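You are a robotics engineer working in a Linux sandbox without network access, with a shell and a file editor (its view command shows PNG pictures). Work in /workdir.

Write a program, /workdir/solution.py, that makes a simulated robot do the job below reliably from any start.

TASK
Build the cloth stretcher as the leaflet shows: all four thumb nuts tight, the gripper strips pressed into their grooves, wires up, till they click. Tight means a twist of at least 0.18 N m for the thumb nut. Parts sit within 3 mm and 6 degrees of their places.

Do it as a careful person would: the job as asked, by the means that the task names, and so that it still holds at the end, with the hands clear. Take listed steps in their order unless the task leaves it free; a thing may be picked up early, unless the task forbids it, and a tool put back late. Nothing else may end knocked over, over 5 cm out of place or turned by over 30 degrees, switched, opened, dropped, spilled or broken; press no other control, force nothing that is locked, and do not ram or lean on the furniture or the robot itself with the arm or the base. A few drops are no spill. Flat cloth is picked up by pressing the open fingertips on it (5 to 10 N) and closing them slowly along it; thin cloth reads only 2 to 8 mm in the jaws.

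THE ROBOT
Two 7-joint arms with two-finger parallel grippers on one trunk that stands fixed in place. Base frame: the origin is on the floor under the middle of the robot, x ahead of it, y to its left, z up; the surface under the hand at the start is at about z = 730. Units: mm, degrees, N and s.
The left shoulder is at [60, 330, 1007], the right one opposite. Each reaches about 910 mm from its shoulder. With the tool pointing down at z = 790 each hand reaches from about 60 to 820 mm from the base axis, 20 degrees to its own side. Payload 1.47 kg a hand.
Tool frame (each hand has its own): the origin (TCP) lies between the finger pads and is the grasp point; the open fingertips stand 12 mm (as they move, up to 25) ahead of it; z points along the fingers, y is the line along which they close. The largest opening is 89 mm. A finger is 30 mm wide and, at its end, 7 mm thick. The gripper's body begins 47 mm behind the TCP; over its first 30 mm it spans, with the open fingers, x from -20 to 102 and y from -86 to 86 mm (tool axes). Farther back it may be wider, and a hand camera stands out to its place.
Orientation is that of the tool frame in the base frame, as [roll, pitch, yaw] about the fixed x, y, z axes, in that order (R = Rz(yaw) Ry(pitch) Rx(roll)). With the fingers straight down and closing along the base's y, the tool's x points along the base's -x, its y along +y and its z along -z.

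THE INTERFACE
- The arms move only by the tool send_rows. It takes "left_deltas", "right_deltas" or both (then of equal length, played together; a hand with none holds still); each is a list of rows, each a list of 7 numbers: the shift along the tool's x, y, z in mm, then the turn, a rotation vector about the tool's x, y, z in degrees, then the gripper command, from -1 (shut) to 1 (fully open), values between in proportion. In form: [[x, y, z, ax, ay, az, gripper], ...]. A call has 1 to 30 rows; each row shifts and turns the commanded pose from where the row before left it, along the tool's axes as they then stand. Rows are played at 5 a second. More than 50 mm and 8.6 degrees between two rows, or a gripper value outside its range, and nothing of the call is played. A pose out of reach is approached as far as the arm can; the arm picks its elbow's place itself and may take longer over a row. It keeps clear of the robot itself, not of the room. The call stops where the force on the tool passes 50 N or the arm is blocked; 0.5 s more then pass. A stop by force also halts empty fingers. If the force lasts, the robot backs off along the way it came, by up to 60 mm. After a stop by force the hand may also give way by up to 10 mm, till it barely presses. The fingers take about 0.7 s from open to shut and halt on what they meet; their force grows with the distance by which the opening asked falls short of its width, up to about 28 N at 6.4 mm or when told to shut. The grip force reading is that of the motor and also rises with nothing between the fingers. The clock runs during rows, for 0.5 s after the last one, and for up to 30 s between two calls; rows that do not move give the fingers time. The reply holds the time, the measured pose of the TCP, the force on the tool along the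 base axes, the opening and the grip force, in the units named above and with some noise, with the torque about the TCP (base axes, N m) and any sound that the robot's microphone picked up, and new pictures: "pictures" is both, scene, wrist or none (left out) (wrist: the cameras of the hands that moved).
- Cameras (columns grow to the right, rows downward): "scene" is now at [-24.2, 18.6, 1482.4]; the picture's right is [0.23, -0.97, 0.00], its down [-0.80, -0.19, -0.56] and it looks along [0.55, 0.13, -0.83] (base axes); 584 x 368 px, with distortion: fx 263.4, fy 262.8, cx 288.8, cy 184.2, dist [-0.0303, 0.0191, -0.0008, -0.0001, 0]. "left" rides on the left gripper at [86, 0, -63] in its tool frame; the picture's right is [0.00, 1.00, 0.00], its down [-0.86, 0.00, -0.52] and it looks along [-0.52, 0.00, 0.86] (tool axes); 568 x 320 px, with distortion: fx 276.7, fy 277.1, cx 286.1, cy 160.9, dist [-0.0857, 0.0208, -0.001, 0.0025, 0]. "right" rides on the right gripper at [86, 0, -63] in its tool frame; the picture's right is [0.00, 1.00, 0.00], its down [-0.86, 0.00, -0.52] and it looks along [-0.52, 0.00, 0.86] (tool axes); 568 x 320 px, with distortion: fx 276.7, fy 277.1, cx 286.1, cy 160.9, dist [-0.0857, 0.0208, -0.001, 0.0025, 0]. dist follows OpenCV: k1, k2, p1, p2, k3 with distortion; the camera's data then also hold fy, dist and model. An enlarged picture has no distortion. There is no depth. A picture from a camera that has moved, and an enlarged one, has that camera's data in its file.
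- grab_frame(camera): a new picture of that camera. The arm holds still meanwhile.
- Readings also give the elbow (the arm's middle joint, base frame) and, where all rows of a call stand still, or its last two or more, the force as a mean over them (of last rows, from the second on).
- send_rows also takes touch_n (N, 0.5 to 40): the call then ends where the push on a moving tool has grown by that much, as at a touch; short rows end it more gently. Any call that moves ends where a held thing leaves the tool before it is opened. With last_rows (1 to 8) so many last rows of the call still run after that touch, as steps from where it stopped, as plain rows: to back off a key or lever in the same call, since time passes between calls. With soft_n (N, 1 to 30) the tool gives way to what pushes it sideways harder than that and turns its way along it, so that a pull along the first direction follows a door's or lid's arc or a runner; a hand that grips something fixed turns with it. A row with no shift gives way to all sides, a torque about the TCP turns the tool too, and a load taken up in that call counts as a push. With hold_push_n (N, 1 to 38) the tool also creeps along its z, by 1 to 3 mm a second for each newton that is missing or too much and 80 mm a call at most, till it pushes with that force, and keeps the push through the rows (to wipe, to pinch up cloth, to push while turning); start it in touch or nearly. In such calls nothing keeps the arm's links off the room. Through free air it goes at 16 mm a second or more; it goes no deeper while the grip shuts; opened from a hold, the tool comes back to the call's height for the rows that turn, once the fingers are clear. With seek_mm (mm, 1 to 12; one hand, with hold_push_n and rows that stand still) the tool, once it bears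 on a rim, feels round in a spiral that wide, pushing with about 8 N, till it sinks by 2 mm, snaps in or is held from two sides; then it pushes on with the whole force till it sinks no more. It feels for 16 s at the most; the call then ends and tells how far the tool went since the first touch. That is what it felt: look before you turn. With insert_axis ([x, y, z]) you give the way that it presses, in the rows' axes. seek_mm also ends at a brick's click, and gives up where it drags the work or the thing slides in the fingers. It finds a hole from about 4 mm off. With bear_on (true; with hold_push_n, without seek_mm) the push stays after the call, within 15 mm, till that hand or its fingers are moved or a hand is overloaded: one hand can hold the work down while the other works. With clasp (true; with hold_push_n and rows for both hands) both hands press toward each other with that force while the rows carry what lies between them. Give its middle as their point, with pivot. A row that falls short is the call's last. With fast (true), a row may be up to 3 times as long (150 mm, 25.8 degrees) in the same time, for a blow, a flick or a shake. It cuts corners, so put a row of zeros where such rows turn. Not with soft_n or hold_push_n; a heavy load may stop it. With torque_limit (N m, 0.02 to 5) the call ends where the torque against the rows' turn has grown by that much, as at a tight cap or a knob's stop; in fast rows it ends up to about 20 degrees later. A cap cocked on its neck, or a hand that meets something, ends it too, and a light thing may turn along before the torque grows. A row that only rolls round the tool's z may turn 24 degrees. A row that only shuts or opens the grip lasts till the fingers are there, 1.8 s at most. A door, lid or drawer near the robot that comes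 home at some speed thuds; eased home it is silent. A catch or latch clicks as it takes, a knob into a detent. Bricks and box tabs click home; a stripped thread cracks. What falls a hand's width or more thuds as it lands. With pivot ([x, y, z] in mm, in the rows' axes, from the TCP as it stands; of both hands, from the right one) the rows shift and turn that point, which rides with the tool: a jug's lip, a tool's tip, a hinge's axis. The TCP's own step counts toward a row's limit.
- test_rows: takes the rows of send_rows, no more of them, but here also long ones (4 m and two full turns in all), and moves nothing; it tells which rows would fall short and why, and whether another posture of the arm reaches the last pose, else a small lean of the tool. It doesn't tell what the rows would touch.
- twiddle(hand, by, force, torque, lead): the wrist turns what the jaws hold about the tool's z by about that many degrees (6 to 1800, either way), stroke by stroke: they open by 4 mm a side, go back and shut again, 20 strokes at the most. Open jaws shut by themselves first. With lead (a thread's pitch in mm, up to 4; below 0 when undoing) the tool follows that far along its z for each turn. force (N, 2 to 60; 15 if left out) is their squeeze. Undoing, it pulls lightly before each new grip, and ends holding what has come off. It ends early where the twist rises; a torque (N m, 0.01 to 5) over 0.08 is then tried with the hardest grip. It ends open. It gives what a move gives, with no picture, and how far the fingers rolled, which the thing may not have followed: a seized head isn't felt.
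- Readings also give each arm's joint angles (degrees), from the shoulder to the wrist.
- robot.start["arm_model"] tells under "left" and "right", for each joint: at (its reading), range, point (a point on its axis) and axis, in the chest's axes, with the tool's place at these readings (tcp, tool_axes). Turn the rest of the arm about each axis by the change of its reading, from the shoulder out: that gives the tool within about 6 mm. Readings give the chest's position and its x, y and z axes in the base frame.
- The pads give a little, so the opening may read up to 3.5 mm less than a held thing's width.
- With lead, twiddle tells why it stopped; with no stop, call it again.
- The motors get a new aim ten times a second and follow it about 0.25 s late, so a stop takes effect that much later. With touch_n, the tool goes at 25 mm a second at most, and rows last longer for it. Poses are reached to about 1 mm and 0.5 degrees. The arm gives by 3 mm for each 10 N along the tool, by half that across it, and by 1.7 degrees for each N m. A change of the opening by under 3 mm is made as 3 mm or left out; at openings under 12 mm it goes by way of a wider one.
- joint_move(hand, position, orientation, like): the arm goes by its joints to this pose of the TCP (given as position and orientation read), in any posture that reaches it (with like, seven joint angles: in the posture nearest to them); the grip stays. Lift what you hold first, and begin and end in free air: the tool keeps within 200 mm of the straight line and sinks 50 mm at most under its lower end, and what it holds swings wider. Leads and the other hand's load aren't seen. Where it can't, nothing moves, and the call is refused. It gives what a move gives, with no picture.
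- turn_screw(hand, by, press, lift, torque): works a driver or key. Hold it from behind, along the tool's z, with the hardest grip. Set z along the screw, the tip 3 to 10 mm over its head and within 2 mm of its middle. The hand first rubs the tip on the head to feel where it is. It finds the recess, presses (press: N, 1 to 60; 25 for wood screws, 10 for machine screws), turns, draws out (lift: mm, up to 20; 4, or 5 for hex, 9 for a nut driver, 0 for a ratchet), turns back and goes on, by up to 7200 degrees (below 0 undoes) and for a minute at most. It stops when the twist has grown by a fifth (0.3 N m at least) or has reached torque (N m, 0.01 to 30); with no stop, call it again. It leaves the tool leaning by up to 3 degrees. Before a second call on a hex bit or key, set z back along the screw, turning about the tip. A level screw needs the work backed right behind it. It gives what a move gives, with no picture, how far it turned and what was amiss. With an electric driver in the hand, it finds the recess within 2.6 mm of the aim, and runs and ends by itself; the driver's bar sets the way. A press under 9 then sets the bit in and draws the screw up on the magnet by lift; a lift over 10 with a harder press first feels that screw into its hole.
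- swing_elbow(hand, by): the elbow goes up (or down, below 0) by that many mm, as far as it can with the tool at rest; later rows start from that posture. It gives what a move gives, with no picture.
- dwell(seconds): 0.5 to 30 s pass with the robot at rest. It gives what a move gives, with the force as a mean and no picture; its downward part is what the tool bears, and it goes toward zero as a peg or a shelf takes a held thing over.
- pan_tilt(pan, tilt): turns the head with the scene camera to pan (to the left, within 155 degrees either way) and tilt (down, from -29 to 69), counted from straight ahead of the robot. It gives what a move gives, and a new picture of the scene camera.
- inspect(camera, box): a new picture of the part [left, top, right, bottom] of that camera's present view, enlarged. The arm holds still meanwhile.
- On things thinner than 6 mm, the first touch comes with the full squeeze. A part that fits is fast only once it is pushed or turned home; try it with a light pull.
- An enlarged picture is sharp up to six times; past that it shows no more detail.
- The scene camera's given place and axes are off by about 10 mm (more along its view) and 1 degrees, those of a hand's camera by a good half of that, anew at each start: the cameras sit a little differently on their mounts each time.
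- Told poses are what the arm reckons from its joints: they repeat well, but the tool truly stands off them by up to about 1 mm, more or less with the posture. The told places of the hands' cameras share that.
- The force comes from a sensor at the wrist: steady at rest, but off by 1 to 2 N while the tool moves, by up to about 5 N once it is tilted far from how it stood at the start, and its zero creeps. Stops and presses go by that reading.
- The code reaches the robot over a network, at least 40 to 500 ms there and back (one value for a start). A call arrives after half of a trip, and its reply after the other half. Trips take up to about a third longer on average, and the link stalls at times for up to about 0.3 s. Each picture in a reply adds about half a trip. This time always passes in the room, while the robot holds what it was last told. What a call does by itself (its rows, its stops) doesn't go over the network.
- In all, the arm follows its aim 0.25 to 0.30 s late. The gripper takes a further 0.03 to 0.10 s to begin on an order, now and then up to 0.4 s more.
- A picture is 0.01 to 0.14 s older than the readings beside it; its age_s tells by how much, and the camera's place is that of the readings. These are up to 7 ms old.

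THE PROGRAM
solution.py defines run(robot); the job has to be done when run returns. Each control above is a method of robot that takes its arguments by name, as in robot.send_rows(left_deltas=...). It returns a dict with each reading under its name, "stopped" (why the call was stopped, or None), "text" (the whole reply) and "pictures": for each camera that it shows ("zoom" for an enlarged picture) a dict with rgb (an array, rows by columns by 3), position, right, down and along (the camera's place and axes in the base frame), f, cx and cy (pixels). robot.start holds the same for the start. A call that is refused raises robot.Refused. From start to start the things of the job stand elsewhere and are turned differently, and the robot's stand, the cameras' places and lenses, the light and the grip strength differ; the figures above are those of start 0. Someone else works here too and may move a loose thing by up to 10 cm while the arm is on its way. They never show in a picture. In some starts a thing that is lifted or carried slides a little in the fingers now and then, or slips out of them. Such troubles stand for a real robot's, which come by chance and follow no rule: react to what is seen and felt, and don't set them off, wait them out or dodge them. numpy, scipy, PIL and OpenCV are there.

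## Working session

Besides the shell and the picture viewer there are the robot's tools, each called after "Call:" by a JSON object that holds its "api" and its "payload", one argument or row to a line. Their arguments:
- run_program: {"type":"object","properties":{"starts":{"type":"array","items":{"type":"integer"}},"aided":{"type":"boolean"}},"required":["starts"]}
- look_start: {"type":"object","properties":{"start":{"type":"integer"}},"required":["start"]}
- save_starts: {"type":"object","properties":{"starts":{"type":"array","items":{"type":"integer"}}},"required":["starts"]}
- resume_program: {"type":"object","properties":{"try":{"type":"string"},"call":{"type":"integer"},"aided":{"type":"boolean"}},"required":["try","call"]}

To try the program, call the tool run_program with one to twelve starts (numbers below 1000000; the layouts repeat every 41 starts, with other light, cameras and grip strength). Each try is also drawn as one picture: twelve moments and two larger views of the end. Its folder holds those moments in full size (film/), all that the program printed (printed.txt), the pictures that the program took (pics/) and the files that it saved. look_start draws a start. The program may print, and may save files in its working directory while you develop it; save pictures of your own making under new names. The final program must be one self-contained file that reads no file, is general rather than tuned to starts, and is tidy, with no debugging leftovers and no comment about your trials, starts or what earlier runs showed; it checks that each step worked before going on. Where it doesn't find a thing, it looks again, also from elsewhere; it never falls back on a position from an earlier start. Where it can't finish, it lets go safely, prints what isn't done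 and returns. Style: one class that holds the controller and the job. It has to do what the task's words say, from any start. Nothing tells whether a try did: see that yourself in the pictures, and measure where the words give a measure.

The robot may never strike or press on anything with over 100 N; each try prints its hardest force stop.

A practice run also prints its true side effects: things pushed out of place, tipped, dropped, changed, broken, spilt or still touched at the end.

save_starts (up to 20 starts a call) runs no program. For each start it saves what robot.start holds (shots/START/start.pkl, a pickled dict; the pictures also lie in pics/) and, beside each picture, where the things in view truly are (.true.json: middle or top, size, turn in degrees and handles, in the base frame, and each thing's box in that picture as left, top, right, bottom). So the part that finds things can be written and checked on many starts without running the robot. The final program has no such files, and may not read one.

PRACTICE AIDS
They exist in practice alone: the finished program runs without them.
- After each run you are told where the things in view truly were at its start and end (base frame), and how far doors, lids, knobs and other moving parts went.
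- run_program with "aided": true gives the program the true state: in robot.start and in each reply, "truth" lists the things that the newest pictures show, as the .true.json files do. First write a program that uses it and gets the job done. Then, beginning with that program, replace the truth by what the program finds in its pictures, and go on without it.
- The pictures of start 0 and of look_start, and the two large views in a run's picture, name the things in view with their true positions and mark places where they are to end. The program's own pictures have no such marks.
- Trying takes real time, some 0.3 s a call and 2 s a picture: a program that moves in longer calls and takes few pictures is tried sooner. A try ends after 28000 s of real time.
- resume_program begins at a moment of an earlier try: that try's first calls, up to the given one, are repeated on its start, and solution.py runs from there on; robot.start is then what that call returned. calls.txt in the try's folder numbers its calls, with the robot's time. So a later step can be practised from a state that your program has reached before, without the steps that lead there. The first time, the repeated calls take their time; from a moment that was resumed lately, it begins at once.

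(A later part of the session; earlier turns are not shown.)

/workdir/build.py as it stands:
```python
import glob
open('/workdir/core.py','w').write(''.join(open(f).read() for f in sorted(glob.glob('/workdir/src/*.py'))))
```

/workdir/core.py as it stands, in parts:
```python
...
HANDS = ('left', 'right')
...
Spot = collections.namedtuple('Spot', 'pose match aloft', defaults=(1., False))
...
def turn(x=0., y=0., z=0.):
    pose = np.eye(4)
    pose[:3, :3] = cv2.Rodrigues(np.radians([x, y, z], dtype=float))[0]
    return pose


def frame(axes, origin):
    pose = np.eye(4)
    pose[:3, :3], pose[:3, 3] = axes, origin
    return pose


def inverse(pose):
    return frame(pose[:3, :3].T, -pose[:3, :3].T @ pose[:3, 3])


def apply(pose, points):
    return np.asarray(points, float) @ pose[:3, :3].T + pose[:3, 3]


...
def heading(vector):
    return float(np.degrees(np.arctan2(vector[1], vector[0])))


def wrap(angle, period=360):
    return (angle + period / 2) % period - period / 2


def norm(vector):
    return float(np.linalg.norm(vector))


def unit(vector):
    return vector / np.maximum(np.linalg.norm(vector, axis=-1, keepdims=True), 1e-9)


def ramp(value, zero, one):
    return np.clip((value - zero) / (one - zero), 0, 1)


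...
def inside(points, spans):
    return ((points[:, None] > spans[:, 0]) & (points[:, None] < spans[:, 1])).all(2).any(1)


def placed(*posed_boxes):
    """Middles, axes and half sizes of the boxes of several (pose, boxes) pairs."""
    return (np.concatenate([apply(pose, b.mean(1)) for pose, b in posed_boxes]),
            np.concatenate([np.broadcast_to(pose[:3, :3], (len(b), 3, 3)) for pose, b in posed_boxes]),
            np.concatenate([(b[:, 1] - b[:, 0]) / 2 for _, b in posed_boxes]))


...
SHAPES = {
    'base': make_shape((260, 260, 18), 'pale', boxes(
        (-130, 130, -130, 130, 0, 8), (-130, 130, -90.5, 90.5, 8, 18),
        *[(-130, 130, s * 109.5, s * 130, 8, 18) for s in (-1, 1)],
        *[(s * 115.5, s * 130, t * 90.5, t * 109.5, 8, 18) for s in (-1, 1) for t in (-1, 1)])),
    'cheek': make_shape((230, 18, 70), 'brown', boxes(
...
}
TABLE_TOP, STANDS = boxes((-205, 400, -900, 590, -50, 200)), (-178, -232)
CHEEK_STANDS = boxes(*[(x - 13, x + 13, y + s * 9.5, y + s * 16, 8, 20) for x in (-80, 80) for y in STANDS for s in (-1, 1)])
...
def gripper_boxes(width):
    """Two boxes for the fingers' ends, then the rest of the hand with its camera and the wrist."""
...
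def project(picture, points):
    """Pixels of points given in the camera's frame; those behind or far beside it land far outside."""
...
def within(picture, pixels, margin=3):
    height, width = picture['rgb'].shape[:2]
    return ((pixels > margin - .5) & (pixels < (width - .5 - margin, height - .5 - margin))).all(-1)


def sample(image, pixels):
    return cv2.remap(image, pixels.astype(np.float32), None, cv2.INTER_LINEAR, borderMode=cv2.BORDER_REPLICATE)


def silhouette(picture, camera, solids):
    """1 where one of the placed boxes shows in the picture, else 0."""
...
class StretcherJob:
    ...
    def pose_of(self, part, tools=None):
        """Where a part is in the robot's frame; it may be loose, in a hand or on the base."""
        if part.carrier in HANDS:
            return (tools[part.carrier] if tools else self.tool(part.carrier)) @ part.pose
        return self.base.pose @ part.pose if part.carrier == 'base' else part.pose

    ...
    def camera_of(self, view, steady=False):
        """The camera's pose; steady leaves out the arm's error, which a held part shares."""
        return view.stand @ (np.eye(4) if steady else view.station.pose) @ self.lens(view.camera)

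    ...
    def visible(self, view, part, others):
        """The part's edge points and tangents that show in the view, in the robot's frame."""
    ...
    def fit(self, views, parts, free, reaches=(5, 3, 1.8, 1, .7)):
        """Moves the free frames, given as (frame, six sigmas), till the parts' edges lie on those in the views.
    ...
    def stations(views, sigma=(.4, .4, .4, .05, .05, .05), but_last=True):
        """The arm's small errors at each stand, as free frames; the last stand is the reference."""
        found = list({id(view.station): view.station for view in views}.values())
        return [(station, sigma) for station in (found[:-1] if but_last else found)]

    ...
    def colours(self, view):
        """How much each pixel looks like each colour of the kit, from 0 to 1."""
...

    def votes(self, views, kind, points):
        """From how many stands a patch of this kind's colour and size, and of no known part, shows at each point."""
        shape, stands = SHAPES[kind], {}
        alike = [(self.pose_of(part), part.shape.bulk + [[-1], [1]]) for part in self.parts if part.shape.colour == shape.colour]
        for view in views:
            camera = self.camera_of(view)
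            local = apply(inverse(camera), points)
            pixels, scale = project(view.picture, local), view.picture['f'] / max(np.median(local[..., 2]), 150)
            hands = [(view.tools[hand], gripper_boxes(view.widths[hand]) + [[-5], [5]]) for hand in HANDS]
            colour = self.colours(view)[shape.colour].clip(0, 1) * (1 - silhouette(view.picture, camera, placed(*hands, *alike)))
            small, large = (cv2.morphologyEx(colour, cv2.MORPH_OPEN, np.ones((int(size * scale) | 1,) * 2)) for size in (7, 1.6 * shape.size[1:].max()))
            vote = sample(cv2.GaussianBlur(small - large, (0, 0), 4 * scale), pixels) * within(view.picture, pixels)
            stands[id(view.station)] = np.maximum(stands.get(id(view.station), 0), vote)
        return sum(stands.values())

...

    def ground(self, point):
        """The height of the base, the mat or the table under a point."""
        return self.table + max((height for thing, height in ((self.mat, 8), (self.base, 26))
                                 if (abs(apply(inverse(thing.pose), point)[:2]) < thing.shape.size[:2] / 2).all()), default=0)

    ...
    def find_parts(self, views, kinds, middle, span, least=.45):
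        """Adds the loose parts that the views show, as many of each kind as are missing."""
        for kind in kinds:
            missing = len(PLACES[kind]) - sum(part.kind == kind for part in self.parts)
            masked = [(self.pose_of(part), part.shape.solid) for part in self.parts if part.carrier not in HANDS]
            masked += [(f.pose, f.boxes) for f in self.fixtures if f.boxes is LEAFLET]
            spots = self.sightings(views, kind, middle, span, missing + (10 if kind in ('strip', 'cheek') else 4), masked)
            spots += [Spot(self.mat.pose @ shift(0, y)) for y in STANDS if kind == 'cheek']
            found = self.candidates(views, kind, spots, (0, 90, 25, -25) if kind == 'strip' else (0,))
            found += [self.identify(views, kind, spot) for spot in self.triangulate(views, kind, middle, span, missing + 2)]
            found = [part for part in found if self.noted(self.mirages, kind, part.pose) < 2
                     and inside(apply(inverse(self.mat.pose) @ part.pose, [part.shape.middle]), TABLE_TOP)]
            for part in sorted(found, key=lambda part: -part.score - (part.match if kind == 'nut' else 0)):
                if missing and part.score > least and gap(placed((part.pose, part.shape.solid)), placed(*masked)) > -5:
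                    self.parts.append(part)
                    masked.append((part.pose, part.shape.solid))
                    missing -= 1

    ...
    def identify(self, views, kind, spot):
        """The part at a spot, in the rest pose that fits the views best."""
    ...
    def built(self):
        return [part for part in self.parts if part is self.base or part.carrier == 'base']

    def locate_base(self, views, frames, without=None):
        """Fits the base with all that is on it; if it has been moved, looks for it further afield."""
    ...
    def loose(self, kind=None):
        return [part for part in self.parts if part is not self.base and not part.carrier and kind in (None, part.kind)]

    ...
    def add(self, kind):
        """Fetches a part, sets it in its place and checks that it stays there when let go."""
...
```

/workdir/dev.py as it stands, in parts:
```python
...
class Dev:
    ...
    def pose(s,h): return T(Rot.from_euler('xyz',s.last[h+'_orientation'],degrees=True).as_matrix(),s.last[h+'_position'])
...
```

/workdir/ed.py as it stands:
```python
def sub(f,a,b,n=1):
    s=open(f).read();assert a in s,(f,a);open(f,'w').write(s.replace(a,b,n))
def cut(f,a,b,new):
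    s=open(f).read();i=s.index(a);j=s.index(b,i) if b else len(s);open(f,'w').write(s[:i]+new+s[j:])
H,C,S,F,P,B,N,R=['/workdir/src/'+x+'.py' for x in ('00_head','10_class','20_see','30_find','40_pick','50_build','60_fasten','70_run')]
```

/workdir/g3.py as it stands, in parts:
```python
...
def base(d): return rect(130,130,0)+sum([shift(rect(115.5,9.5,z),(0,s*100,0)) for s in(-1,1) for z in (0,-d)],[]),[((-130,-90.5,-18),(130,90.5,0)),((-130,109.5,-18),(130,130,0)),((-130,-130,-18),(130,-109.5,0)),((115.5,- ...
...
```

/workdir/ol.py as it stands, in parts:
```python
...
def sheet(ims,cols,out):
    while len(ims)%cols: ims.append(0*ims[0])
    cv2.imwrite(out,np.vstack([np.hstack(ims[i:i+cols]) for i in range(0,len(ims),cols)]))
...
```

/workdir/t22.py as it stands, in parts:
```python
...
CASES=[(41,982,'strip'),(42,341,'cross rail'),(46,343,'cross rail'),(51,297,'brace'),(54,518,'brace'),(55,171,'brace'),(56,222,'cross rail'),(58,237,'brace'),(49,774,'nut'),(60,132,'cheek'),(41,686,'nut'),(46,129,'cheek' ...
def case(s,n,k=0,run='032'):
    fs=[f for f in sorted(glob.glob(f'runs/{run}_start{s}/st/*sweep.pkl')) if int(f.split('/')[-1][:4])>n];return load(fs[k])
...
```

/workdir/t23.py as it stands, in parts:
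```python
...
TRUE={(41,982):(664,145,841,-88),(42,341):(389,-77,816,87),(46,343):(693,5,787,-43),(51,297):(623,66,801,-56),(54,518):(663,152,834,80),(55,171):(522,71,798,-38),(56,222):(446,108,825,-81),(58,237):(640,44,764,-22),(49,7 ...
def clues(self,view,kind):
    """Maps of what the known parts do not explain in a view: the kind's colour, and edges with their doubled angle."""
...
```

```bash
cd /workdir && cat t22.py t23.py ol.py devjob.py sol_stress.py sol_main.py
```

```text
from ol import *
CASES=[(41,982,'strip'),(42,341,'cross rail'),(46,343,'cross rail'),(51,297,'brace'),(54,518,'brace'),(55,171,'brace'),(56,222,'cross rail'),(58,237,'brace'),(49,774,'nut'),(60,132,'cheek'),(41,686,'nut'),(46,129,'cheek'),(49,288,'side rail')]
def case(s,n,k=0,run='032'):
    fs=[f for f in sorted(glob.glob(f'runs/{run}_start{s}/st/*sweep.pkl')) if int(f.split('/')[-1][:4])>n];return load(fs[k])
if __name__=='__main__':
    ims=[]
    for s,n,kind in CASES[:10]:
        j,V=case(s,n)
        for v in V[4:6]:
            cam=j.camera_of(v);c=project(v.picture,apply(inverse(cam),j.base.pose[:3,3]+40*UP)[None])[0]
            im=cv2.getRectSubPix(np.ascontiguousarray(v.picture['rgb'][...,::-1]),(330,300),tuple(c))
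            cv2.putText(im,f'{s} {kind}',(3,14),0,.5,(0,255,255),1);ims.append(im)
    sheet(ims,5 if 0 else 4,'/tmp/a.png')
from t22 import *
import multiprocessing as mp
TRUE={(41,982):(664,145,841,-88),(42,341):(389,-77,816,87),(46,343):(693,5,787,-43),(51,297):(623,66,801,-56),(54,518):(663,152,834,80),(55,171):(522,71,798,-38),(56,222):(446,108,825,-81),(58,237):(640,44,764,-22),(49,774):(498,98,845,0),(60,132):(687,-77,791,3),(41,686):(604,8,751,0),(46,129):(678,-16,790,0),(49,288):(405,-90,841,0)}
def clues(self,view,kind):
    """Maps of what the known parts do not explain in a view: the kind's colour, and edges with their doubled angle."""
    shape,picture,camera=SHAPES[kind],view.picture,self.camera_of(view)
    known=[part for part in self.parts if part.carrier not in HANDS]
    others=[(view.tools[hand],gripper_boxes(view.widths[hand])+[[-3],[3]]) for hand in HANDS]+[(f.pose,f.boxes) for f in self.fixtures if f.boxes is LEAFLET]
    others+=[(part.pose,part.shape.bulk+[[-2],[2]]) for part in self.loose()]
    free=1-silhouette(picture,camera,placed(*others))
    alike=silhouette(picture,camera,placed(*others,*[(self.pose_of(part),part.shape.bulk+[[-1],[1]]) for part in known if part.shape.colour==shape.colour]))
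    colour=self.colours(view)[shape.colour].clip(0,1)*free
    scale=picture['f']/norm(camera[:3,3]-self.base.pose[:3,3])
    log=np.log(cv2.GaussianBlur(picture['rgb'].astype(np.float32),(0,0),.8)+35)
    dx,dy=(cv2.Sobel(log,-1,*order) for order in((1,0),(0,1)))
    edges=cv2.Canny(np.int16(1000*dx),np.int16(1000*dy),70,140,L2gradient=True)//255*free
    for part in self.built():
        points,tangents,_=self.visible(view,part,self.built())
        dashes=project(picture,apply(inverse(camera),points[:,None]+tangents[:,None]*[[-5],[5]]))
        cv2.polylines(edges,list(np.int32(dashes.round())),False,0,3)
    doubled=unit(np.dstack([(dy*dy-dx*dx).sum(2),-2*(dx*dy).sum(2)]))*edges[...,None]
    small,large=(cv2.morphologyEx(colour*(1-alike),cv2.MORPH_OPEN,np.ones((int(size*scale)|1,)*2)) for size in(7,1.6*shape.size[1:].max()))
    return np.dstack([colour,small-large,doubled]).astype(np.float32),scale
def triangulate(self,views,kind,middle,span,count):
    shape,chance=SHAPES[kind],np.random.default_rng(0)
    maps=[clues(self,view,kind) for view in views]
    along=np.linspace(-.46,.46,7)*shape.size[0]
    marks=np.array([[(x,y*shape.size[1]/2,z*shape.size[2]/2) for x in along] for y,z in((0,0),(1,1),(1,-1),(-1,1),(-1,-1))])
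    def score(states,blur):
        axes=Rotation.from_euler('xyz',states[:,3:],degrees=True).as_matrix().astype(np.float32)
        lines=marks if blur<7 else marks[:1]
        points=np.einsum('nij,lkj->nlki',axes,np.float32(lines))+np.float32(states[:,None,None,:3])
        stands={}
        for view,(clue,scale) in zip(views,maps):
            pixels=project(view.picture,apply(inverse(self.camera_of(view)),points))
            image=cv2.GaussianBlur(clue,(0,0),blur*scale)
            seen=np.concatenate([sample(image,p.reshape(len(p),-1,2)) for p in np.array_split(pixels,len(pixels)//30000+1)]).reshape(*pixels.shape[:3],4)*within(view.picture,pixels)[...,None]
            x,y=np.moveaxis(unit(pixels[:,:,-1:]-pixels[:,:,:1]),-1,0)
            edge=(2.5*blur*scale*(seen[...,2]*(x*x-y*y)+seen[...,3]*2*x*y))
            edge=np.clip(edge,0,1.5)[:,0]/1.5 if blur>=7 else np.clip(edge[:,1:],0,1).mean(1)*1.5
            vote=np.minimum(1.5*seen[:,0,:,0],1)*edge+.7*seen[:,0,:,1]
            stands[id(view.station)]=np.maximum(stands.get(id(view.station),0),vote)
        return sum(stands.values()).mean(1)/len(stands)
    low=np.r_[np.subtract(middle,span),self.table+6,-90,-40,-90];high=np.r_[np.add(middle,span),self.table+135,90,40,90]
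    states=chance.uniform(low,high,(N0,6));match=score(states,9)
    def best(states,match,count,room):
        keep=[];match=match.copy()
        for _ in range(count):
            k=match.argmax();keep.append(k)
            match[(abs(states-states[k])<np.array([room,room,room,999,room/2,room/2])).all(1)]=-1
        return states[keep]
    for blur,spread,n in((7,1,150),(4,.6,60),(2.5,.3,30),(1.5,.15,12)):
        seeds=best(states,match,n,14)
        states=np.repeat(seeds,12000//n,0)
        noise=chance.standard_normal(states.shape)*spread
        states=states+noise*(7,7,7,50,5,5)
        states[:,:2]+=chance.standard_normal((len(states),1))*spread*.12*shape.size[0]*np.c_[np.cos(np.radians(states[:,5])),np.sin(np.radians(states[:,5]))]
        match=score(states,blur)
    out=best(states,match,count,14)
    return [Spot(frame(Rotation.from_euler('xyz',s[3:],degrees=True).as_matrix(),s[:3]),m,True) for s,m in zip(out,score(out,1.5))]
N0=120000
def one(c):
    s,n,kind=c;j,V=case(s,n);T=TRUE[s,n];j.note=lambda *a:0
    j.locate_base(V,[(j.base,(2,2,.5,.1,.1,.5)),*j.stations(V)])
    t=time.process_time();sp=triangulate(j,V,kind,j.base.pose[:2,3],(200,200),4)
    return f"{s} {kind} {time.process_time()-t:.0f}s "+' | '.join(f"m{x.match:.2f} d{norm(x.pose[:3,3]-T[:3]):.0f} y{wrap(heading(x.pose[:3,0])-T[3],180):.0f} p{np.degrees(np.arcsin(x.pose[2,0])):.0f}" for x in sp)
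if __name__=='__main__':
    cv2.setNumThreads(1)
    with mp.Pool(2) as P:
        for r in P.imap(one,[c for c in CASES if c[2]!='nut']): print(r,flush=True)
    ims=[]
    for s,n,kind in [CASES[k] for k in(0,2,7)]:
        j,V=case(s,n)
        for v in (V[0],V[4],V[5]):
            m,_=clues(j,v,kind);ims.append(np.uint8(np.dstack([m[...,0]*120,m[...,1]*255,np.hypot(m[...,2],m[...,3])*255]))[:320,:568])
    sheet(ims,3,'/tmp/a.png')
"""offline helpers for st/*.pkl"""
import sys,glob,pickle
sys.path.insert(0,'/workdir')
from devjob import *
class R: Refused=Exception
def load(f):
    d=f.rsplit('/st/',1)[0]
    st,V,_=pickle.load(open(f,'rb'))
    fs=sorted(glob.glob(d+'/st/*stock.pkl'))
    r=R();r.start=pickle.load(open(fs[0],'rb'))[2] if fs else pickle.load(open('/workdir/shots/0/start.pkl','rb'))
    j=StretcherJob(r);vars(j).update(st);j.note=lambda*a:print(*[fmt(x) for x in a])
    for p in j.parts+[j.mat]: p.shape=SHAPES[p.kind]
    for x in j.fixtures:
        if x.boxes.shape==LEAFLET.shape and np.allclose(x.boxes,LEAFLET): x.boxes=LEAFLET
    for v in V:
        if not hasattr(v,'limbs'): v.limbs=[]
    return j,V
def crop(j,v,parts,point,half=14,size=420):
    cam=j.camera_of(v);c=project(v.picture,apply(inverse(cam),point[None]))[0]
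    sc=v.picture['f']/apply(inverse(cam),point)[2];k=size/(2*half*sc)
    M=np.array([[k,0,size/2-k*c[0]],[0,k,size/2-k*c[1]]])
    im=cv2.warpAffine(np.ascontiguousarray(v.picture['rgb'][...,::-1]),M,(size,size),flags=cv2.INTER_CUBIC)
    im=(255*(im/255.)**.7).astype(np.uint8)
    for p in parts:
        P,_,cam=j.visible(v,p,j.bystanders(parts))
        for u in project(v.picture,apply(inverse(cam),P)):
            u=M@np.r_[u,1];cv2.circle(im,tuple(int(a) for a in u*16),24,(0,0,255) if p.carrier in HANDS else(0,255,0),-1,cv2.LINE_AA,4)
    return im
def sheet(ims,cols,out):
    while len(ims)%cols: ims.append(0*ims[0])
    cv2.imwrite(out,np.vstack([np.hstack(ims[i:i+cols]) for i in range(0,len(ims),cols)]))
def settool(j,h,T):
    j.reading[h+'_position']=T[:3,3].tolist();j.reading[h+'_orientation']=Rotation.from_matrix(T[:3,:3]).as_euler('xyz',degrees=True).tolist()
"""Development wrapper: logs, overlays and checkpoints."""
import glob,sys,os,time,pickle,re,traceback
sys.path.insert(0,'/workdir')
import core
from core import *
np.set_printoptions(precision=2,suppress=True,linewidth=190)
def p6(M): return np.r_[M[:3,3],rotation_of(M)]
def fmt(x):
    if isinstance(x,(float,np.floating)): return '%.2f'%x
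    if isinstance(x,np.ndarray) and x.shape==(4,4): return str(p6(x))
    if isinstance(x,Record): return '{'+' '.join(f'{k}={fmt(v)}' for k,v in vars(x).items() if k in('share','count','kind','hand','cost','opening','pose','tint','grasp','tool'))+'}'
    if isinstance(x,(list,tuple)): return '('+' '.join(fmt(v) for v in x)+')'
    return re.sub(r'\s+',' ',str(x))
class Dev(StretcherJob):
    def __init__(s,robot):
        super().__init__(robot);s.n=0;s.t0=time.time();s.pics=0
    def note(s,*a):
        with open('log.txt','a') as f: f.write(f"{s.n} t{s.reading['time_s']:.0f} "+' '.join(fmt(x) for x in a)+'\n')
    def call(s,c,**a):
        s.n+=1;r=super().call(c,**a)
        t=r.get('text','')
        extra=[l for l in t.split('\n') if not re.match(r'(time_s|left_|right_|chest|head pan|picture|left joints|right joints|$)',l)]
        if c not in('grab_frame','inspect','pan_tilt') and (extra or r.get('stopped')):
            s.note('  >',c,{k:v for k,v in a.items() if 'deltas' not in k and k!='orientation'},' | '.join(extra)[:400])
        return r
    def overlay(s,tag,views,parts):
        os.makedirs('ov',exist_ok=True)
        for k,v in enumerate(views):
            im=np.ascontiguousarray(v.picture['rgb'][...,::-1])
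            for p in parts:
                P,_,cam=s.visible(v,p,s.bystanders(parts))
                for u in project(v.picture,apply(inverse(cam),P)): cv2.circle(im,tuple(int(a) for a in u*16),14,(0,0,255) if p.carrier in HANDS else(0,255,0),-1,cv2.LINE_AA,4)
            cv2.putText(im,f'{s.n} {tag}',(3,14),0,.5,(0,255,255),1);cv2.imwrite(f'ov/{s.n:04d}_{tag}_{k}.jpg',im,[cv2.IMWRITE_JPEG_QUALITY,92])
    def keep(s,tag,views):
        os.makedirs('st',exist_ok=True)
        V=[Record(**{k:({} if k=='cache' else x) for k,x in vars(v).items()}) for v in views]
        st={k:v for k,v in vars(s).items() if k not in('robot','lastviews')};st['reading']={k:v for k,v in s.reading.items() if k not in('pictures','truth')}
        pickle.dump((st,V,s.robot.start if tag=='stock' else None),open(f'st/{s.n:04d}_{tag}.pkl','wb'))
    def restore(s,f):
        st=pickle.load(open(f,'rb'))[0];st['reading'].update({k:v for k,v in s.robot.start.items() if k!='pictures'});vars(s).update(st)
        s.robot.start['pictures']=pickle.load(open(sorted(glob.glob('/workdir/runs/*_start%s/st/*stock.pkl'%re.search(r'_start(\d+)',f)[1]))[0],'rb'))[2]['pictures']
        for p in s.parts+[s.mat]: p.shape=SHAPES[p.kind]
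        for x in s.fixtures:
            if x.boxes.shape==LEAFLET.shape and np.allclose(x.boxes,LEAFLET): x.boxes=LEAFLET
    def take_stock(s,wide,views):
        s.keep('stock',[wide]+views);t=time.process_time();super().take_stock(wide,views)
        s.note('stock',time.process_time()-t,*[f"{p.kind[:2]}{np.round(apply(p.pose,p.shape.middle)[:2]).astype(int)}{p.score:.2f}" for p in s.loose()],len(s.fixtures));s.overlay('stock',views,s.loose())
    def pin_down(s,views,rough):
        s.rough=rough;p=super().pin_down(views,rough);s.note('identify',p,p.fit,'tilt',angle_between(p.pose[:3,2],UP));s.overlay('id',views,[p])
        s.keep('id',views)
        return p
    def take(s,part,plan):
        s.note('take',part.kind,plan.hand,plan.grasp,plan.opening,float(plan.cost),p6(plan.askew)[3:].round());super().take(part,plan);s.note('taken w',s.width(plan.hand))
    def feel(s,hand,view):
        p=s.held[hand];b=p.pose;s.keep('feel',[view]);super().feel(hand,view);s.note('feel',s.fit([view],[p],[],(.5,))[0],'moved',np.r_[(p.pose-b)[:3,3],rotation_of(p.pose@inverse(b))]);s.overlay('feel',[view],[p])
    def locate_base(s,views,frames,without=None):
        b=s.base.pose;s.keep('base',views);s.lastviews=views
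        try: super().locate_base(views,frames,without)
        except Trouble:
            s.overlay('basefail',views,s.built());raise
    def sight(s,hand,part,place):
        b,p=s.base.pose,part.pose;r=super().sight(hand,part,place);V=s.lastviews;del s.lastviews
        s.note('sight',r,'part',np.r_[(part.pose-p)[:3,3],rotation_of(part.pose@inverse(p))],'base',p6(inverse(b)@s.base.pose)[[0,1,5]],'ends',s.ends(part,place),'tilt',*[rotation_of(c.pose@inverse(c.place))[0] for c in s.built() if c.kind=='cheek'],'sh',*[f'{r.share:.2f}' for r in s.fit(V,s.built(),[],(.7,))])
        s.overlay('sight',V,s.built()+[p for p in s.held.values() if p]);return r
    def follow(s,hand,rows,stopped,in_air):
        t=s.aim[hand]
        for r in rows: t=t@shift(*r[:3])@turn(*r[3:6])
        if not stopped:
            with open('res.txt','a') as f: f.write(' '.join('%.2f'%x for x in np.r_[s.n,bool(in_air),(s.tool(hand)-t)[:3,3],rotation_of(s.tool(hand)@inverse(t)),s.load(hand)])+'\n')
        super().follow(hand,rows,stopped,in_air)
    def travel(s,hand,goal,optional=False):
        try: super().travel(hand,goal,optional)
        except Trouble:
            s.failed=hand,goal;s.keep('travel',[]);raise
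        with open('joints.txt','a') as f: f.write(f"{s.n} {hand} {np.array(s.reading[hand+'_joint angles'])} {s.reading[hand+'_elbow'][2]} {s.polar(hand,goal)} {norm(s.elbow(hand,None)-s.elbow(hand,s.tool(hand))):.0f} {np.array(s.wrist_bend(hand,goal))}\n")
    def unwind(s,hand):
        s.note('UNWIND',hand,s.reading[hand+'_joint angles']);super().unwind(hand)
    def watch(s,hand,part,place):
        super().watch(hand,part,place);s.note('watch',s.polar(OTHER[hand],s.tool(OTHER[hand])))
    def put_down(s,hand,pose):
        s.note('put_down',hand,pose);super().put_down(hand,pose)
    def tighten(s,p):
        s.keep('tighten',[]);s.note('TIGHTEN');super().tighten(p)
    def press(s,p):
        s.keep('press',[]);s.note('PRESS');super().press(p)
    def slide_base(s,g):
        s.keep('slide',[]);s.note('SLIDE',(g-s.base.pose)[:2,3]);super().slide_base(g);s.note('slid',s.base.pose)
    def make_room(s):
        s.keep('room',[]);t=time.process_time();super().make_room();s.note('room cpu',time.process_time()-t)
    def move_aside(s,p,good):
        s.keep('aside',[]);s.note('ASIDE',p.kind);r=super().move_aside(p,good);s.note('aside',r);return r
    def way_down(s,*a):
        t=time.process_time();r=super().way_down(*a);s.note('way_down cpu',time.process_time()-t);return r
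    def drag(s,p):
        s.note('DRAG',p.kind);return super().drag(p)
    def sweep(s):
        if s.unseen(): s.note('SWEEP',s.unseen())
        super().sweep()
    def find_parts(s,views,kinds,middle,span):
        hand=views and views[0].camera!='scene'
        if hand: s.args=kinds,middle,span;s.keep('sweep',views)
        n=len(s.parts);t=time.process_time();super().find_parts(views,kinds,middle,span)
        if hand: s.note('swept',middle,time.process_time()-t,*[(p,p.score) for p in s.parts[n:]])
    def roll_over(s,p,good):
        s.note('ROLL');return super().roll_over(p,good)
    def add(s,kind):
        s.keep('add',[]);s.note('ADD',kind,'cpu',time.process_time(),'real',time.time()-s.t0);super().add(kind)
import sys
sys.path.insert(0,'/workdir')
from devjob import *
ODDS={'cheek':.08,'brace':.3,'cross rail':.25,'side rail':.25,'nut':.4,'strip':.4}
class Stop(BaseException): pass
class Stress(Dev):
    armed=False
    def fetch(s,kind):
        h=super().fetch(kind);k=(kind,s.missing(kind))
        s.armed=k not in s.seen and s.rng.random()<ODDS[kind];s.seen.add(k);return h
    def travel(s,hand,goal,optional=False):
        if s.armed and s.held[hand]:
            s.armed=False;p=s.held[hand]
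            legs=s.route(hand,s.aim[hand],goal)
            if legs:
                rows=[r for leg in legs for r in s.rows(hand,leg,(45,14))]
                k=max(2,int(len(rows)*s.rng.uniform(.45,.95)))
                rows=rows[:k]+[r[:6]+[1.] for r in rows[k:k+1]]
                s.send(hand,rows,fast=True);s.grip[hand]=1.;s.send(hand,s.still(hand,2))
                s.note('DROP',p.kind,'at',apply(inverse(s.base.pose),s.pose_of(p)[:3,3]))
                s.held[hand]=None;s.parts=[q for q in s.parts if q is not p];raise Trouble('dropped on purpose')
        super().travel(hand,goal,optional)
    def persist(s,done,step,tries): super().persist(done,step,min(tries,8))
    def call(s,c,**a):
        if s.n>1350 or time.time()-s.t0>3000: raise Stop()
        return super().call(c,**a)
def run(robot):
    j=Stress(robot);j.seen=set();j.rng=np.random.default_rng(int(re.search(r'start(\d+)',os.getcwd())[1]))
    try:
        j.run();j.keep('end',[]);j.note('END','cpu',time.process_time(),'real',time.time()-j.t0)
    except Stop: j.note('STOPPED')
    except Exception as e:
        j.note(traceback.format_exc());print('FAIL',e)
import sys
sys.path.insert(0,'/workdir')
from devjob import *
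def run(robot):
    j=Dev(robot)
    try:
        j.run();j.keep('end',[]);j.note('END','cpu',time.process_time(),'real',time.time()-j.t0)
    except Exception as e:
        j.note(traceback.format_exc());print('FAIL',e)
```

```bash
cd /workdir && cat ed.py && cat > t24.py <<'E'
from t23 import *
j,V=case(41,982);j.note=lambda *a:0
j.locate_base(V,[(j.base,(2,2,.5,.1,.1,.5)),*j.stations(V)])
ims=[]
for v in V[3:]:
    m,_=clues(j,v,'strip')
    ims.append(cv2.resize(np.ascontiguousarray(v.picture['rgb'][...,::-1]),(568,320)))
    ims.append(cv2.resize(np.uint8(np.dstack([m[...,0]*120,m[...,1]*255,np.hypot(m[...,2],m[...,3])*255])),(568,320)))
sheet(ims,2,'/tmp/a.png')
E
export OMP_NUM_THREADS=1 OPENBLAS_NUM_THREADS=1; python3 t24.py
```

```text
def sub(f,a,b,n=1):
    s=open(f).read();assert a in s,(f,a);open(f,'w').write(s.replace(a,b,n))
def cut(f,a,b,new):
    s=open(f).read();i=s.index(a);j=s.index(b,i) if b else len(s);open(f,'w').write(s[:i]+new+s[j:])
H,C,S,F,P,B,N,R=['/workdir/src/'+x+'.py' for x in ('00_head','10_class','20_see','30_find','40_pick','50_build','60_fasten','70_run')]
```

View /tmp/a.png

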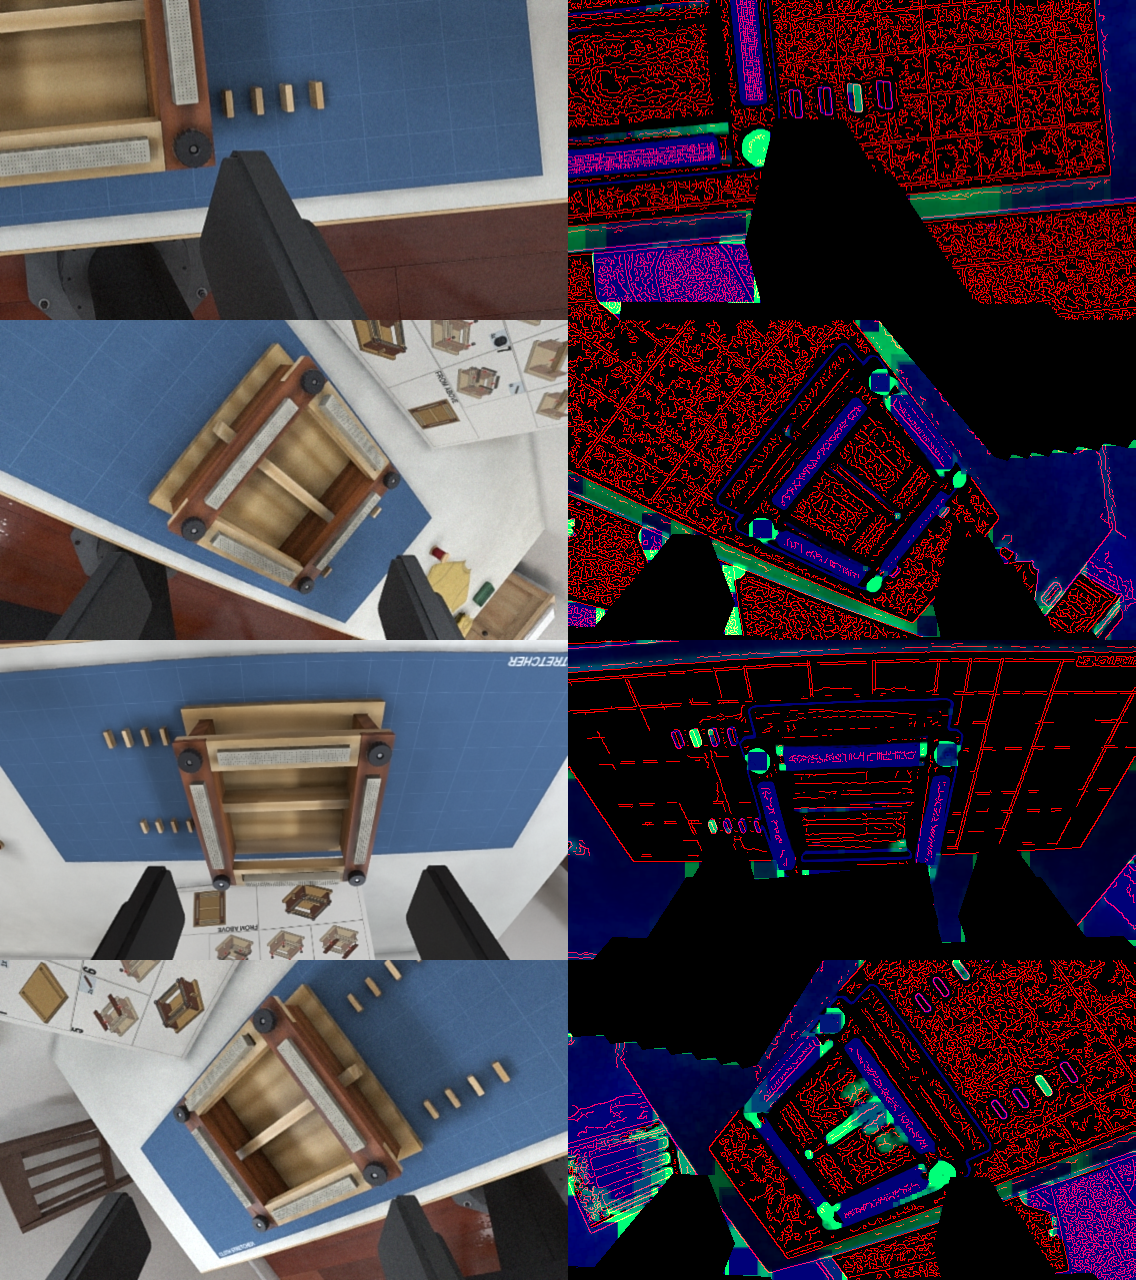

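```bash
cd /workdir && cat > e8.py <<'E'
from ed import *
cut(F,'    def votes(self','    def ground(self','''    def clues(self, view, kind):
        """Four maps of a view: a kind's colour, patches of it that no known part explains, and unexplained edges with their angle doubled."""
        shape, picture, camera = SHAPES[kind], view.picture, self.camera_of(view)
        covers = [(view.tools[hand], gripper_boxes(view.widths[hand]) + [[-4], [4]]) for hand in HANDS]
        covers += [(part.pose, part.shape.bulk + [[-2], [2]]) for part in self.loose()]
        alike = [(self.pose_of(part), part.shape.bulk + [[-1], [1]]) for part in self.built() if part.shape.colour in LOOK_ALIKES[shape.colour]]
        free, unexplained = (1 - silhouette(picture, camera, placed(*solids)) for solids in (covers, covers + alike))
        colour, scale = self.colours(view)[shape.colour].clip(0, 1) * free, picture['f'] / max(norm((camera - self.base.pose)[:3, 3]), 200)
        small, large = (cv2.morphologyEx(colour * unexplained, cv2.MORPH_OPEN, np.ones((int(size * scale) | 1,) * 2))
                        for size in (7, 1.6 * shape.size[1:].max()))
        log = np.log(cv2.GaussianBlur(picture['rgb'].astype(np.float32), (0, 0), .8) + 35)
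        dx, dy = (1000 * cv2.Sobel(log, -1, *order) for order in ((1, 0), (0, 1)))
        grain = max(np.median(np.hypot(dx, dy).max(2)), 35)
        edges = cv2.Canny(np.int16(dx), np.int16(dy), 2 * grain, 3.5 * grain, L2gradient=True) // 255 * free
        for part in [self.mat, *self.built()]:
            points, tangents, _ = self.visible(view, part, self.built())
            dashes = project(picture, apply(inverse(camera), points[:, None] + tangents[:, None] * [[-5], [5]]))
            cv2.polylines(edges, list(np.int32(dashes.round())), False, 0, 3)
        doubled = unit(np.dstack([(dy * dy - dx * dx).sum(2), -2 * (dx * dy).sum(2)])) * edges[..., None]
        return Record(view=view, camera=camera, scale=scale, maps=np.dstack([colour, small - large, doubled]).astype(np.float32))

    @staticmethod
    def support(clues, shape, states, blur):
        """How well the clues, blurred by some mm, show a part in each state (middle, roll, pitch, yaw), and show it end where it should."""
        lines = ((0, 0),) if blur > 6 or shape.colour == 'black' else ((0, 0), (1, 1), (1, -1), (-1, 1), (-1, -1))
        marks = np.float32([[(x, y, z) for x in (-1.35, -.92, -.6, -.3, 0, .3, .6, .92, 1.35)] for y, z in lines] * shape.size / 2)
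        points = np.einsum('nij,lkj->nlki', np.float32(Rotation.from_euler('xyz', states[:, 3:], degrees=True).as_matrix()), marks)
        points, stands = points + np.float32(states[:, None, None, :3]), {}
        for clue in clues:
            pixels = project(clue.view.picture, apply(inverse(clue.camera), points))
            seen = sample(cv2.GaussianBlur(clue.maps, (0, 0), blur * clue.scale), pixels.reshape(1000, -1, 2)).reshape(*pixels.shape[:3], 4)
            colour, patch, cosine, sine = np.moveaxis(seen, -1, 0) * within(clue.view.picture, pixels)
            x, y = np.moveaxis(unit(pixels[:, :, -1:] - pixels[:, :, :1]), -1, 0)
            edge = 2.5 * blur * clue.scale * (cosine * (x * x - y * y) + sine * 2 * x * y)
            edge = ramp(edge[:, 0], 0, 1.5) if len(lines) == 1 else 1.5 * ramp(edge[:, 1:], 0, 1).mean(1)
            vote = np.minimum(1.5 * colour[:, 0], 1) * edge * (shape.colour != 'black') + .7 * patch[:, 0]
            stands[id(clue.view.station)] = np.maximum(stands.get(id(clue.view.station), 0), vote)
        votes = sum(stands.values()) / len(stands)
        return votes[:, 1:-1].mean(1) - .25 * votes[:, [0, -1]].sum(1)

    def triangulate(self, views, kind, middle, span, count):
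        """Likely poses of a kind of part at any height and slope, from views from several stands."""
        def distinct(count, room):
            left, found = match.copy(), []
            for _ in range(count):
                found.append(left.argmax())
                offset = (states - states[found[-1]])[:, :3] @ (turn(z=states[found[-1], 5]))[:3, :3]
                same = (abs(offset) < (room * shape.size[0] / 60 + 8, room, room)).all(1)
                left[same & ((abs(wrap(states[:, 5] - states[found[-1], 5], 180)) < room / 2) | (kind == 'nut'))] = -1
            return found

        if len({id(view.station) for view in views}) < 2:
            return []
        shape, chance, clues = SHAPES[kind], np.random.default_rng(0), [self.clues(view, kind) for view in views]
        states = chance.uniform(np.r_[np.subtract(middle, span), self.table + 6, -90, -40, -90],
                                np.r_[np.add(middle, span), self.table + 135, 90, 40, 90], (150000, 6))
        match = self.support(clues, shape, states, 9) * self.on_table(states[:, :3])
        for blur, spread, seeds in ((7, 1, 150), (4, .6, 60), (2.5, .3, 30), (1.5, .15, 12)):
            states = np.repeat(states[distinct(seeds, 12)], 12000 // seeds, 0)
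            ways = np.c_[np.cos(np.radians(states[:, 5])), np.sin(np.radians(states[:, 5])), np.zeros((len(states), 4))]
            states += spread * (chance.normal(0, (7, 7, 7, 50, 5, 5), states.shape) + ways * chance.normal(0, shape.size[0] / 8, (len(states), 1)))
            match = self.support(clues, shape, states, blur) * self.on_table(states[:, :3])
        return [Spot(frame(Rotation.from_euler('xyz', states[k, 3:] * (kind != 'nut'), degrees=True).as_matrix(), states[k, :3]), match[k], True)
                for k in distinct(count, 20) if match[k] > .12]

    def on_table(self, points):
        return inside(apply(inverse(self.mat.pose), points), TABLE_TOP)

''')
sub(F,"and inside(apply(inverse(self.mat.pose) @ part.pose, [part.shape.middle]), TABLE_TOP)]","and self.on_table(apply(part.pose, [part.shape.middle]))]")
sub(H,"TABLE_TOP, STANDS =","LOOK_ALIKES = {'pale': ('pale', 'grey'), 'brown': ('brown',), 'black': ('black',), 'grey': ('grey', 'black')}\nTABLE_TOP, STANDS =")
E
python3 e8.py && python3 build.py && cat > t25.py <<'E'
from t23 import *
def one(c):
    s,n,kind=c;j,V=case(s,n);T=TRUE[s,n];j.note=lambda *a:0
    j.locate_base(V,[(j.base,(2,2,.5,.1,.1,.5)),*j.stations(V)])
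    t=time.process_time();sp=j.triangulate(V,kind,j.base.pose[:2,3],(230,260),4);t=time.process_time()-t
    out=f"{s} {kind} {t:.0f}s "
    for x in sp:
        out+=f"\n   m{x.match:.2f} d{norm(x.pose[:3,3]-T[:3]):.0f} y{wrap(heading(x.pose[:3,0])-T[3],180):.0f} p{np.degrees(np.arcsin(x.pose[2,0])):.0f}"
        if len(sys.argv)>1:
            t=time.process_time();p=j.identify(V,kind,x)
            out+=f" -> d{norm(apply(p.pose,p.shape.middle)-T[:3]):.0f} y{wrap(heading(p.pose[:3,0])-T[3],180):.0f} up{p.pose[2,2]:.2f} sh{p.fit.share:.2f} n{p.fit.count} ti{p.tint:.2f} sc{p.score:.2f} rk{p.rank:.2f} {time.process_time()-t:.0f}s"
    return out
if __name__=='__main__':
    cv2.setNumThreads(1)
    with mp.Pool(2) as P:
        for r in P.imap(one,CASES): print(r,flush=True)
E
export OMP_NUM_THREADS=1 OPENBLAS_NUM_THREADS=1; time python3 t25.py 1
```

```text
41 strip 4s 
   m0.77 d10 y-5 p-9 -> d9 y-2 up0.79 sh0.71 n254 ti1.00 sc0.71 rk0.24 0s
   m0.69 d10 y5 p-17 -> d10 y4 up0.95 sh0.77 n294 ti0.99 sc0.77 rk0.25 0s
   m0.64 d31 y4 p-16 -> d30 y4 up0.39 sh0.47 n77 ti0.90 sc0.47 rk-0.00 0s
   m0.60 d164 y6 p-27 -> d169 y7 up0.51 sh0.41 n387 ti0.87 sc0.41 rk-0.28 0s
42 cross rail 4s 
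   m0.87 d11 y0 p3 -> d3 y0 up-0.96 sh0.69 n951 ti0.87 sc0.69 rk1.05 1s
   m0.68 d31 y1 p6 -> d18 y2 up0.20 sh0.53 n983 ti0.93 sc0.53 rk-0.27 1s
   m0.66 d65 y-4 p31 -> d63 y-6 up-0.84 sh0.45 n509 ti0.93 sc0.45 rk-0.38 1s
   m0.64 d43 y4 p12 -> d37 y3 up-0.75 sh0.36 n1033 ti0.82 sc0.36 rk0.59 1s
46 cross rail 4s 
   m0.92 d12 y2 p-16 -> d7 y2 up-0.85 sh0.62 n1049 ti0.99 sc0.62 rk0.95 1s
   m0.82 d27 y-1 p-12 -> d28 y-0 up0.10 sh0.45 n913 ti0.94 sc0.45 rk-0.38 1s
   m0.79 d40 y3 p-16 -> d37 y-1 up-0.30 sh0.40 n1096 ti0.93 sc0.40 rk-0.29 1s
   m0.77 d31 y4 p-18 -> d23 y2 up-0.80 sh0.46 n1045 ti0.94 sc0.46 rk0.69 1s
51 brace 3s 
   m0.73 d17 y-2 p-15 -> d6 y-1 up0.10 sh0.57 n1024 ti1.00 sc0.57 rk0.86 1s
   m0.63 d14 y-1 p-17 -> d1 y-1 up0.16 sh0.86 n1071 ti1.00 sc0.86 rk1.14 1s
   m0.55 d278 y21 p-43 -> d283 y23 up0.27 sh0.37 n617 ti0.69 sc0.37 rk-0.48 0s
   m0.48 d11 y12 p-29 -> d14 y8 up0.68 sh0.37 n794 ti0.99 sc0.37 rk-0.42 1s
54 brace 4s 
   m0.58 d12 y-1 p-12 -> d9 y0 up-0.99 sh0.55 n1131 ti0.97 sc0.55 rk0.12 1s
   m0.57 d18 y-0 p-2 -> d18 y-0 up1.00 sh0.55 n988 ti0.94 sc0.55 rk0.87 1s
   m0.51 d48 y5 p25 -> d42 y3 up0.90 sh0.46 n645 ti0.98 sc0.46 rk-0.32 1s
   m0.46 d132 y7 p15 -> d132 y8 up0.12 sh0.44 n152 ti0.56 sc0.36 rk-0.47 0s
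55 brace 4s 
   m0.80 d8 y-1 p-12 -> d1 y-0 up0.28 sh0.87 n1098 ti1.00 sc0.87 rk1.17 1s
   m0.72 d29 y-1 p-16 -> d19 y-0 up0.39 sh0.55 n1063 ti0.97 sc0.55 rk0.33 1s
   m0.60 d49 y11 p-31 -> d48 y11 up0.70 sh0.43 n621 ti0.99 sc0.43 rk-0.42 1s
   m0.59 d27 y3 p-21 -> d21 y6 up0.60 sh0.50 n756 ti0.99 sc0.50 rk-0.30 1s
56 cross rail 4s 
   m0.70 d274 y-36 p-40 -> d275 y-37 up0.55 sh0.35 n963 ti0.46 sc0.20 rk-0.58 1s
   m0.69 d251 y-39 p-41 -> d253 y-42 up0.51 sh0.38 n825 ti0.49 sc0.24 rk-0.45 1s
   m0.67 d309 y-41 p-33 -> d311 y-41 up-0.81 sh0.35 n786 ti0.49 sc0.22 rk-0.52 1s
   m0.64 d6 y1 p12 -> d7 y1 up-0.98 sh0.54 n930 ti0.92 sc0.54 rk0.27 1s
58 brace 4s 
   m0.82 d1 y1 p-2 -> d0 y1 up0.00 sh0.90 n875 ti1.00 sc0.90 rk1.23 1s
   m0.63 d264 y-24 p-50 -> d269 y-27 up0.37 sh0.38 n679 ti0.69 sc0.38 rk-0.44 0s
   m0.61 d46 y1 p-0 -> d49 y0 up0.94 sh0.46 n947 ti0.98 sc0.46 rk0.38 1s
   m0.56 d215 y84 p-37 -> d214 y83 up-0.73 sh0.39 n864 ti0.44 sc0.21 rk-0.55 0s
49 nut 3s 
   m0.64 d5 y0 p0 -> d2 y88 up0.82 sh0.85 n362 ti0.98 sc1.00 rk1.45 1s
   m0.32 d27 y0 p0 -> d24 y0 up0.03 sh0.45 n303 ti0.56 sc0.45 rk0.49 1s
   m0.26 d63 y0 p0 -> d68 y90 up0.63 sh0.37 n317 ti0.34 sc0.15 rk0.24 1s
   m0.24 d30 y0 p0 -> d27 y1 up-0.01 sh0.52 n446 ti0.55 sc0.50 rk0.80 1s
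60 cheek 4s 
   m1.00 d26 y-1 p-5 -> d27 y-1 up-0.99 sh0.42 n850 ti0.71 sc0.42 rk0.68 1s
   m0.95 d15 y2 p12 -> d14 y-1 up-0.98 sh0.55 n604 ti0.63 sc0.52 rk-0.09 1s
   m0.88 d50 y0 p-0 -> d45 y-0 up-0.99 sh0.44 n1007 ti0.67 sc0.44 rk0.63 1s
   m0.79 d85 y-9 p-34 -> d84 y-7 up-0.79 sh0.39 n964 ti0.64 sc0.38 rk-0.40 1s
41 nut 3s 
   m0.24 d325 y0 p0 -> d328 y-2 up0.77 sh0.34 n394 ti0.36 sc0.15 rk0.30 1s
   m0.23 d386 y0 p0 -> d383 y-0 up0.71 sh0.28 n396 ti0.43 sc0.18 rk0.37 1s
   m0.18 d276 y0 p0 -> d279 y-0 up0.97 sh0.31 n443 ti0.42 sc0.19 rk0.32 2s
   m0.18 d242 y0 p0 -> d235 y-89 up-0.08 sh0.42 n331 ti0.38 sc0.21 rk0.37 1s
46 cheek 4s 
   m1.16 d6 y-1 p-12 -> d6 y-1 up-0.99 sh0.58 n797 ti0.82 sc0.58 rk0.19 1s
   m1.01 d37 y-1 p2 -> d34 y-1 up-1.00 sh0.53 n1021 ti0.78 sc0.53 rk0.91 1s
   m0.83 d35 y-1 p6 -> d26 y-1 up-0.99 sh0.64 n702 ti0.75 sc0.64 rk0.04 1s
   m0.80 d54 y-0 p36 -> d53 y-0 up-0.81 sh0.57 n574 ti0.81 sc0.57 rk0.14 1s
49 side rail 4s 
   m0.69 d10 y6 p-1 -> d1 y3 up1.00 sh0.88 n1088 ti0.93 sc0.88 rk1.36 1s
   m0.61 d14 y19 p9 -> d11 y16 up0.78 sh0.43 n988 ti0.86 sc0.43 rk0.67 1s
   m0.57 d26 y21 p18 -> d27 y23 up0.92 sh0.37 n1111 ti0.78 sc0.37 rk-0.10 1s
   m0.54 d13 y5 p0 -> d3 y4 up0.96 sh0.56 n1071 ti0.92 sc0.56 rk0.85 1s
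real	0m47.455s
user	1m24.437s
sys	0m2.458s
```

```bash
cd /workdir && grep -n "def clues\|def support\|def triangulate\|def on_table\|def votes" src/30_find.py core.py; ls runs | tail -3
```

```text
src/30_find.py:55:    def clues(self, view, kind):
src/30_find.py:77:    def support(clues, shape, states, blur):
src/30_find.py:95:    def triangulate(self, views, kind, middle, span, count):
src/30_find.py:120:    def on_table(self, points):
core.py:926:    def clues(self, view, kind):
core.py:948:    def support(clues, shape, states, blur):
core.py:966:    def triangulate(self, views, kind, middle, span, count):
core.py:991:    def on_table(self, points):
032_start56
032_start58
032_start60
```

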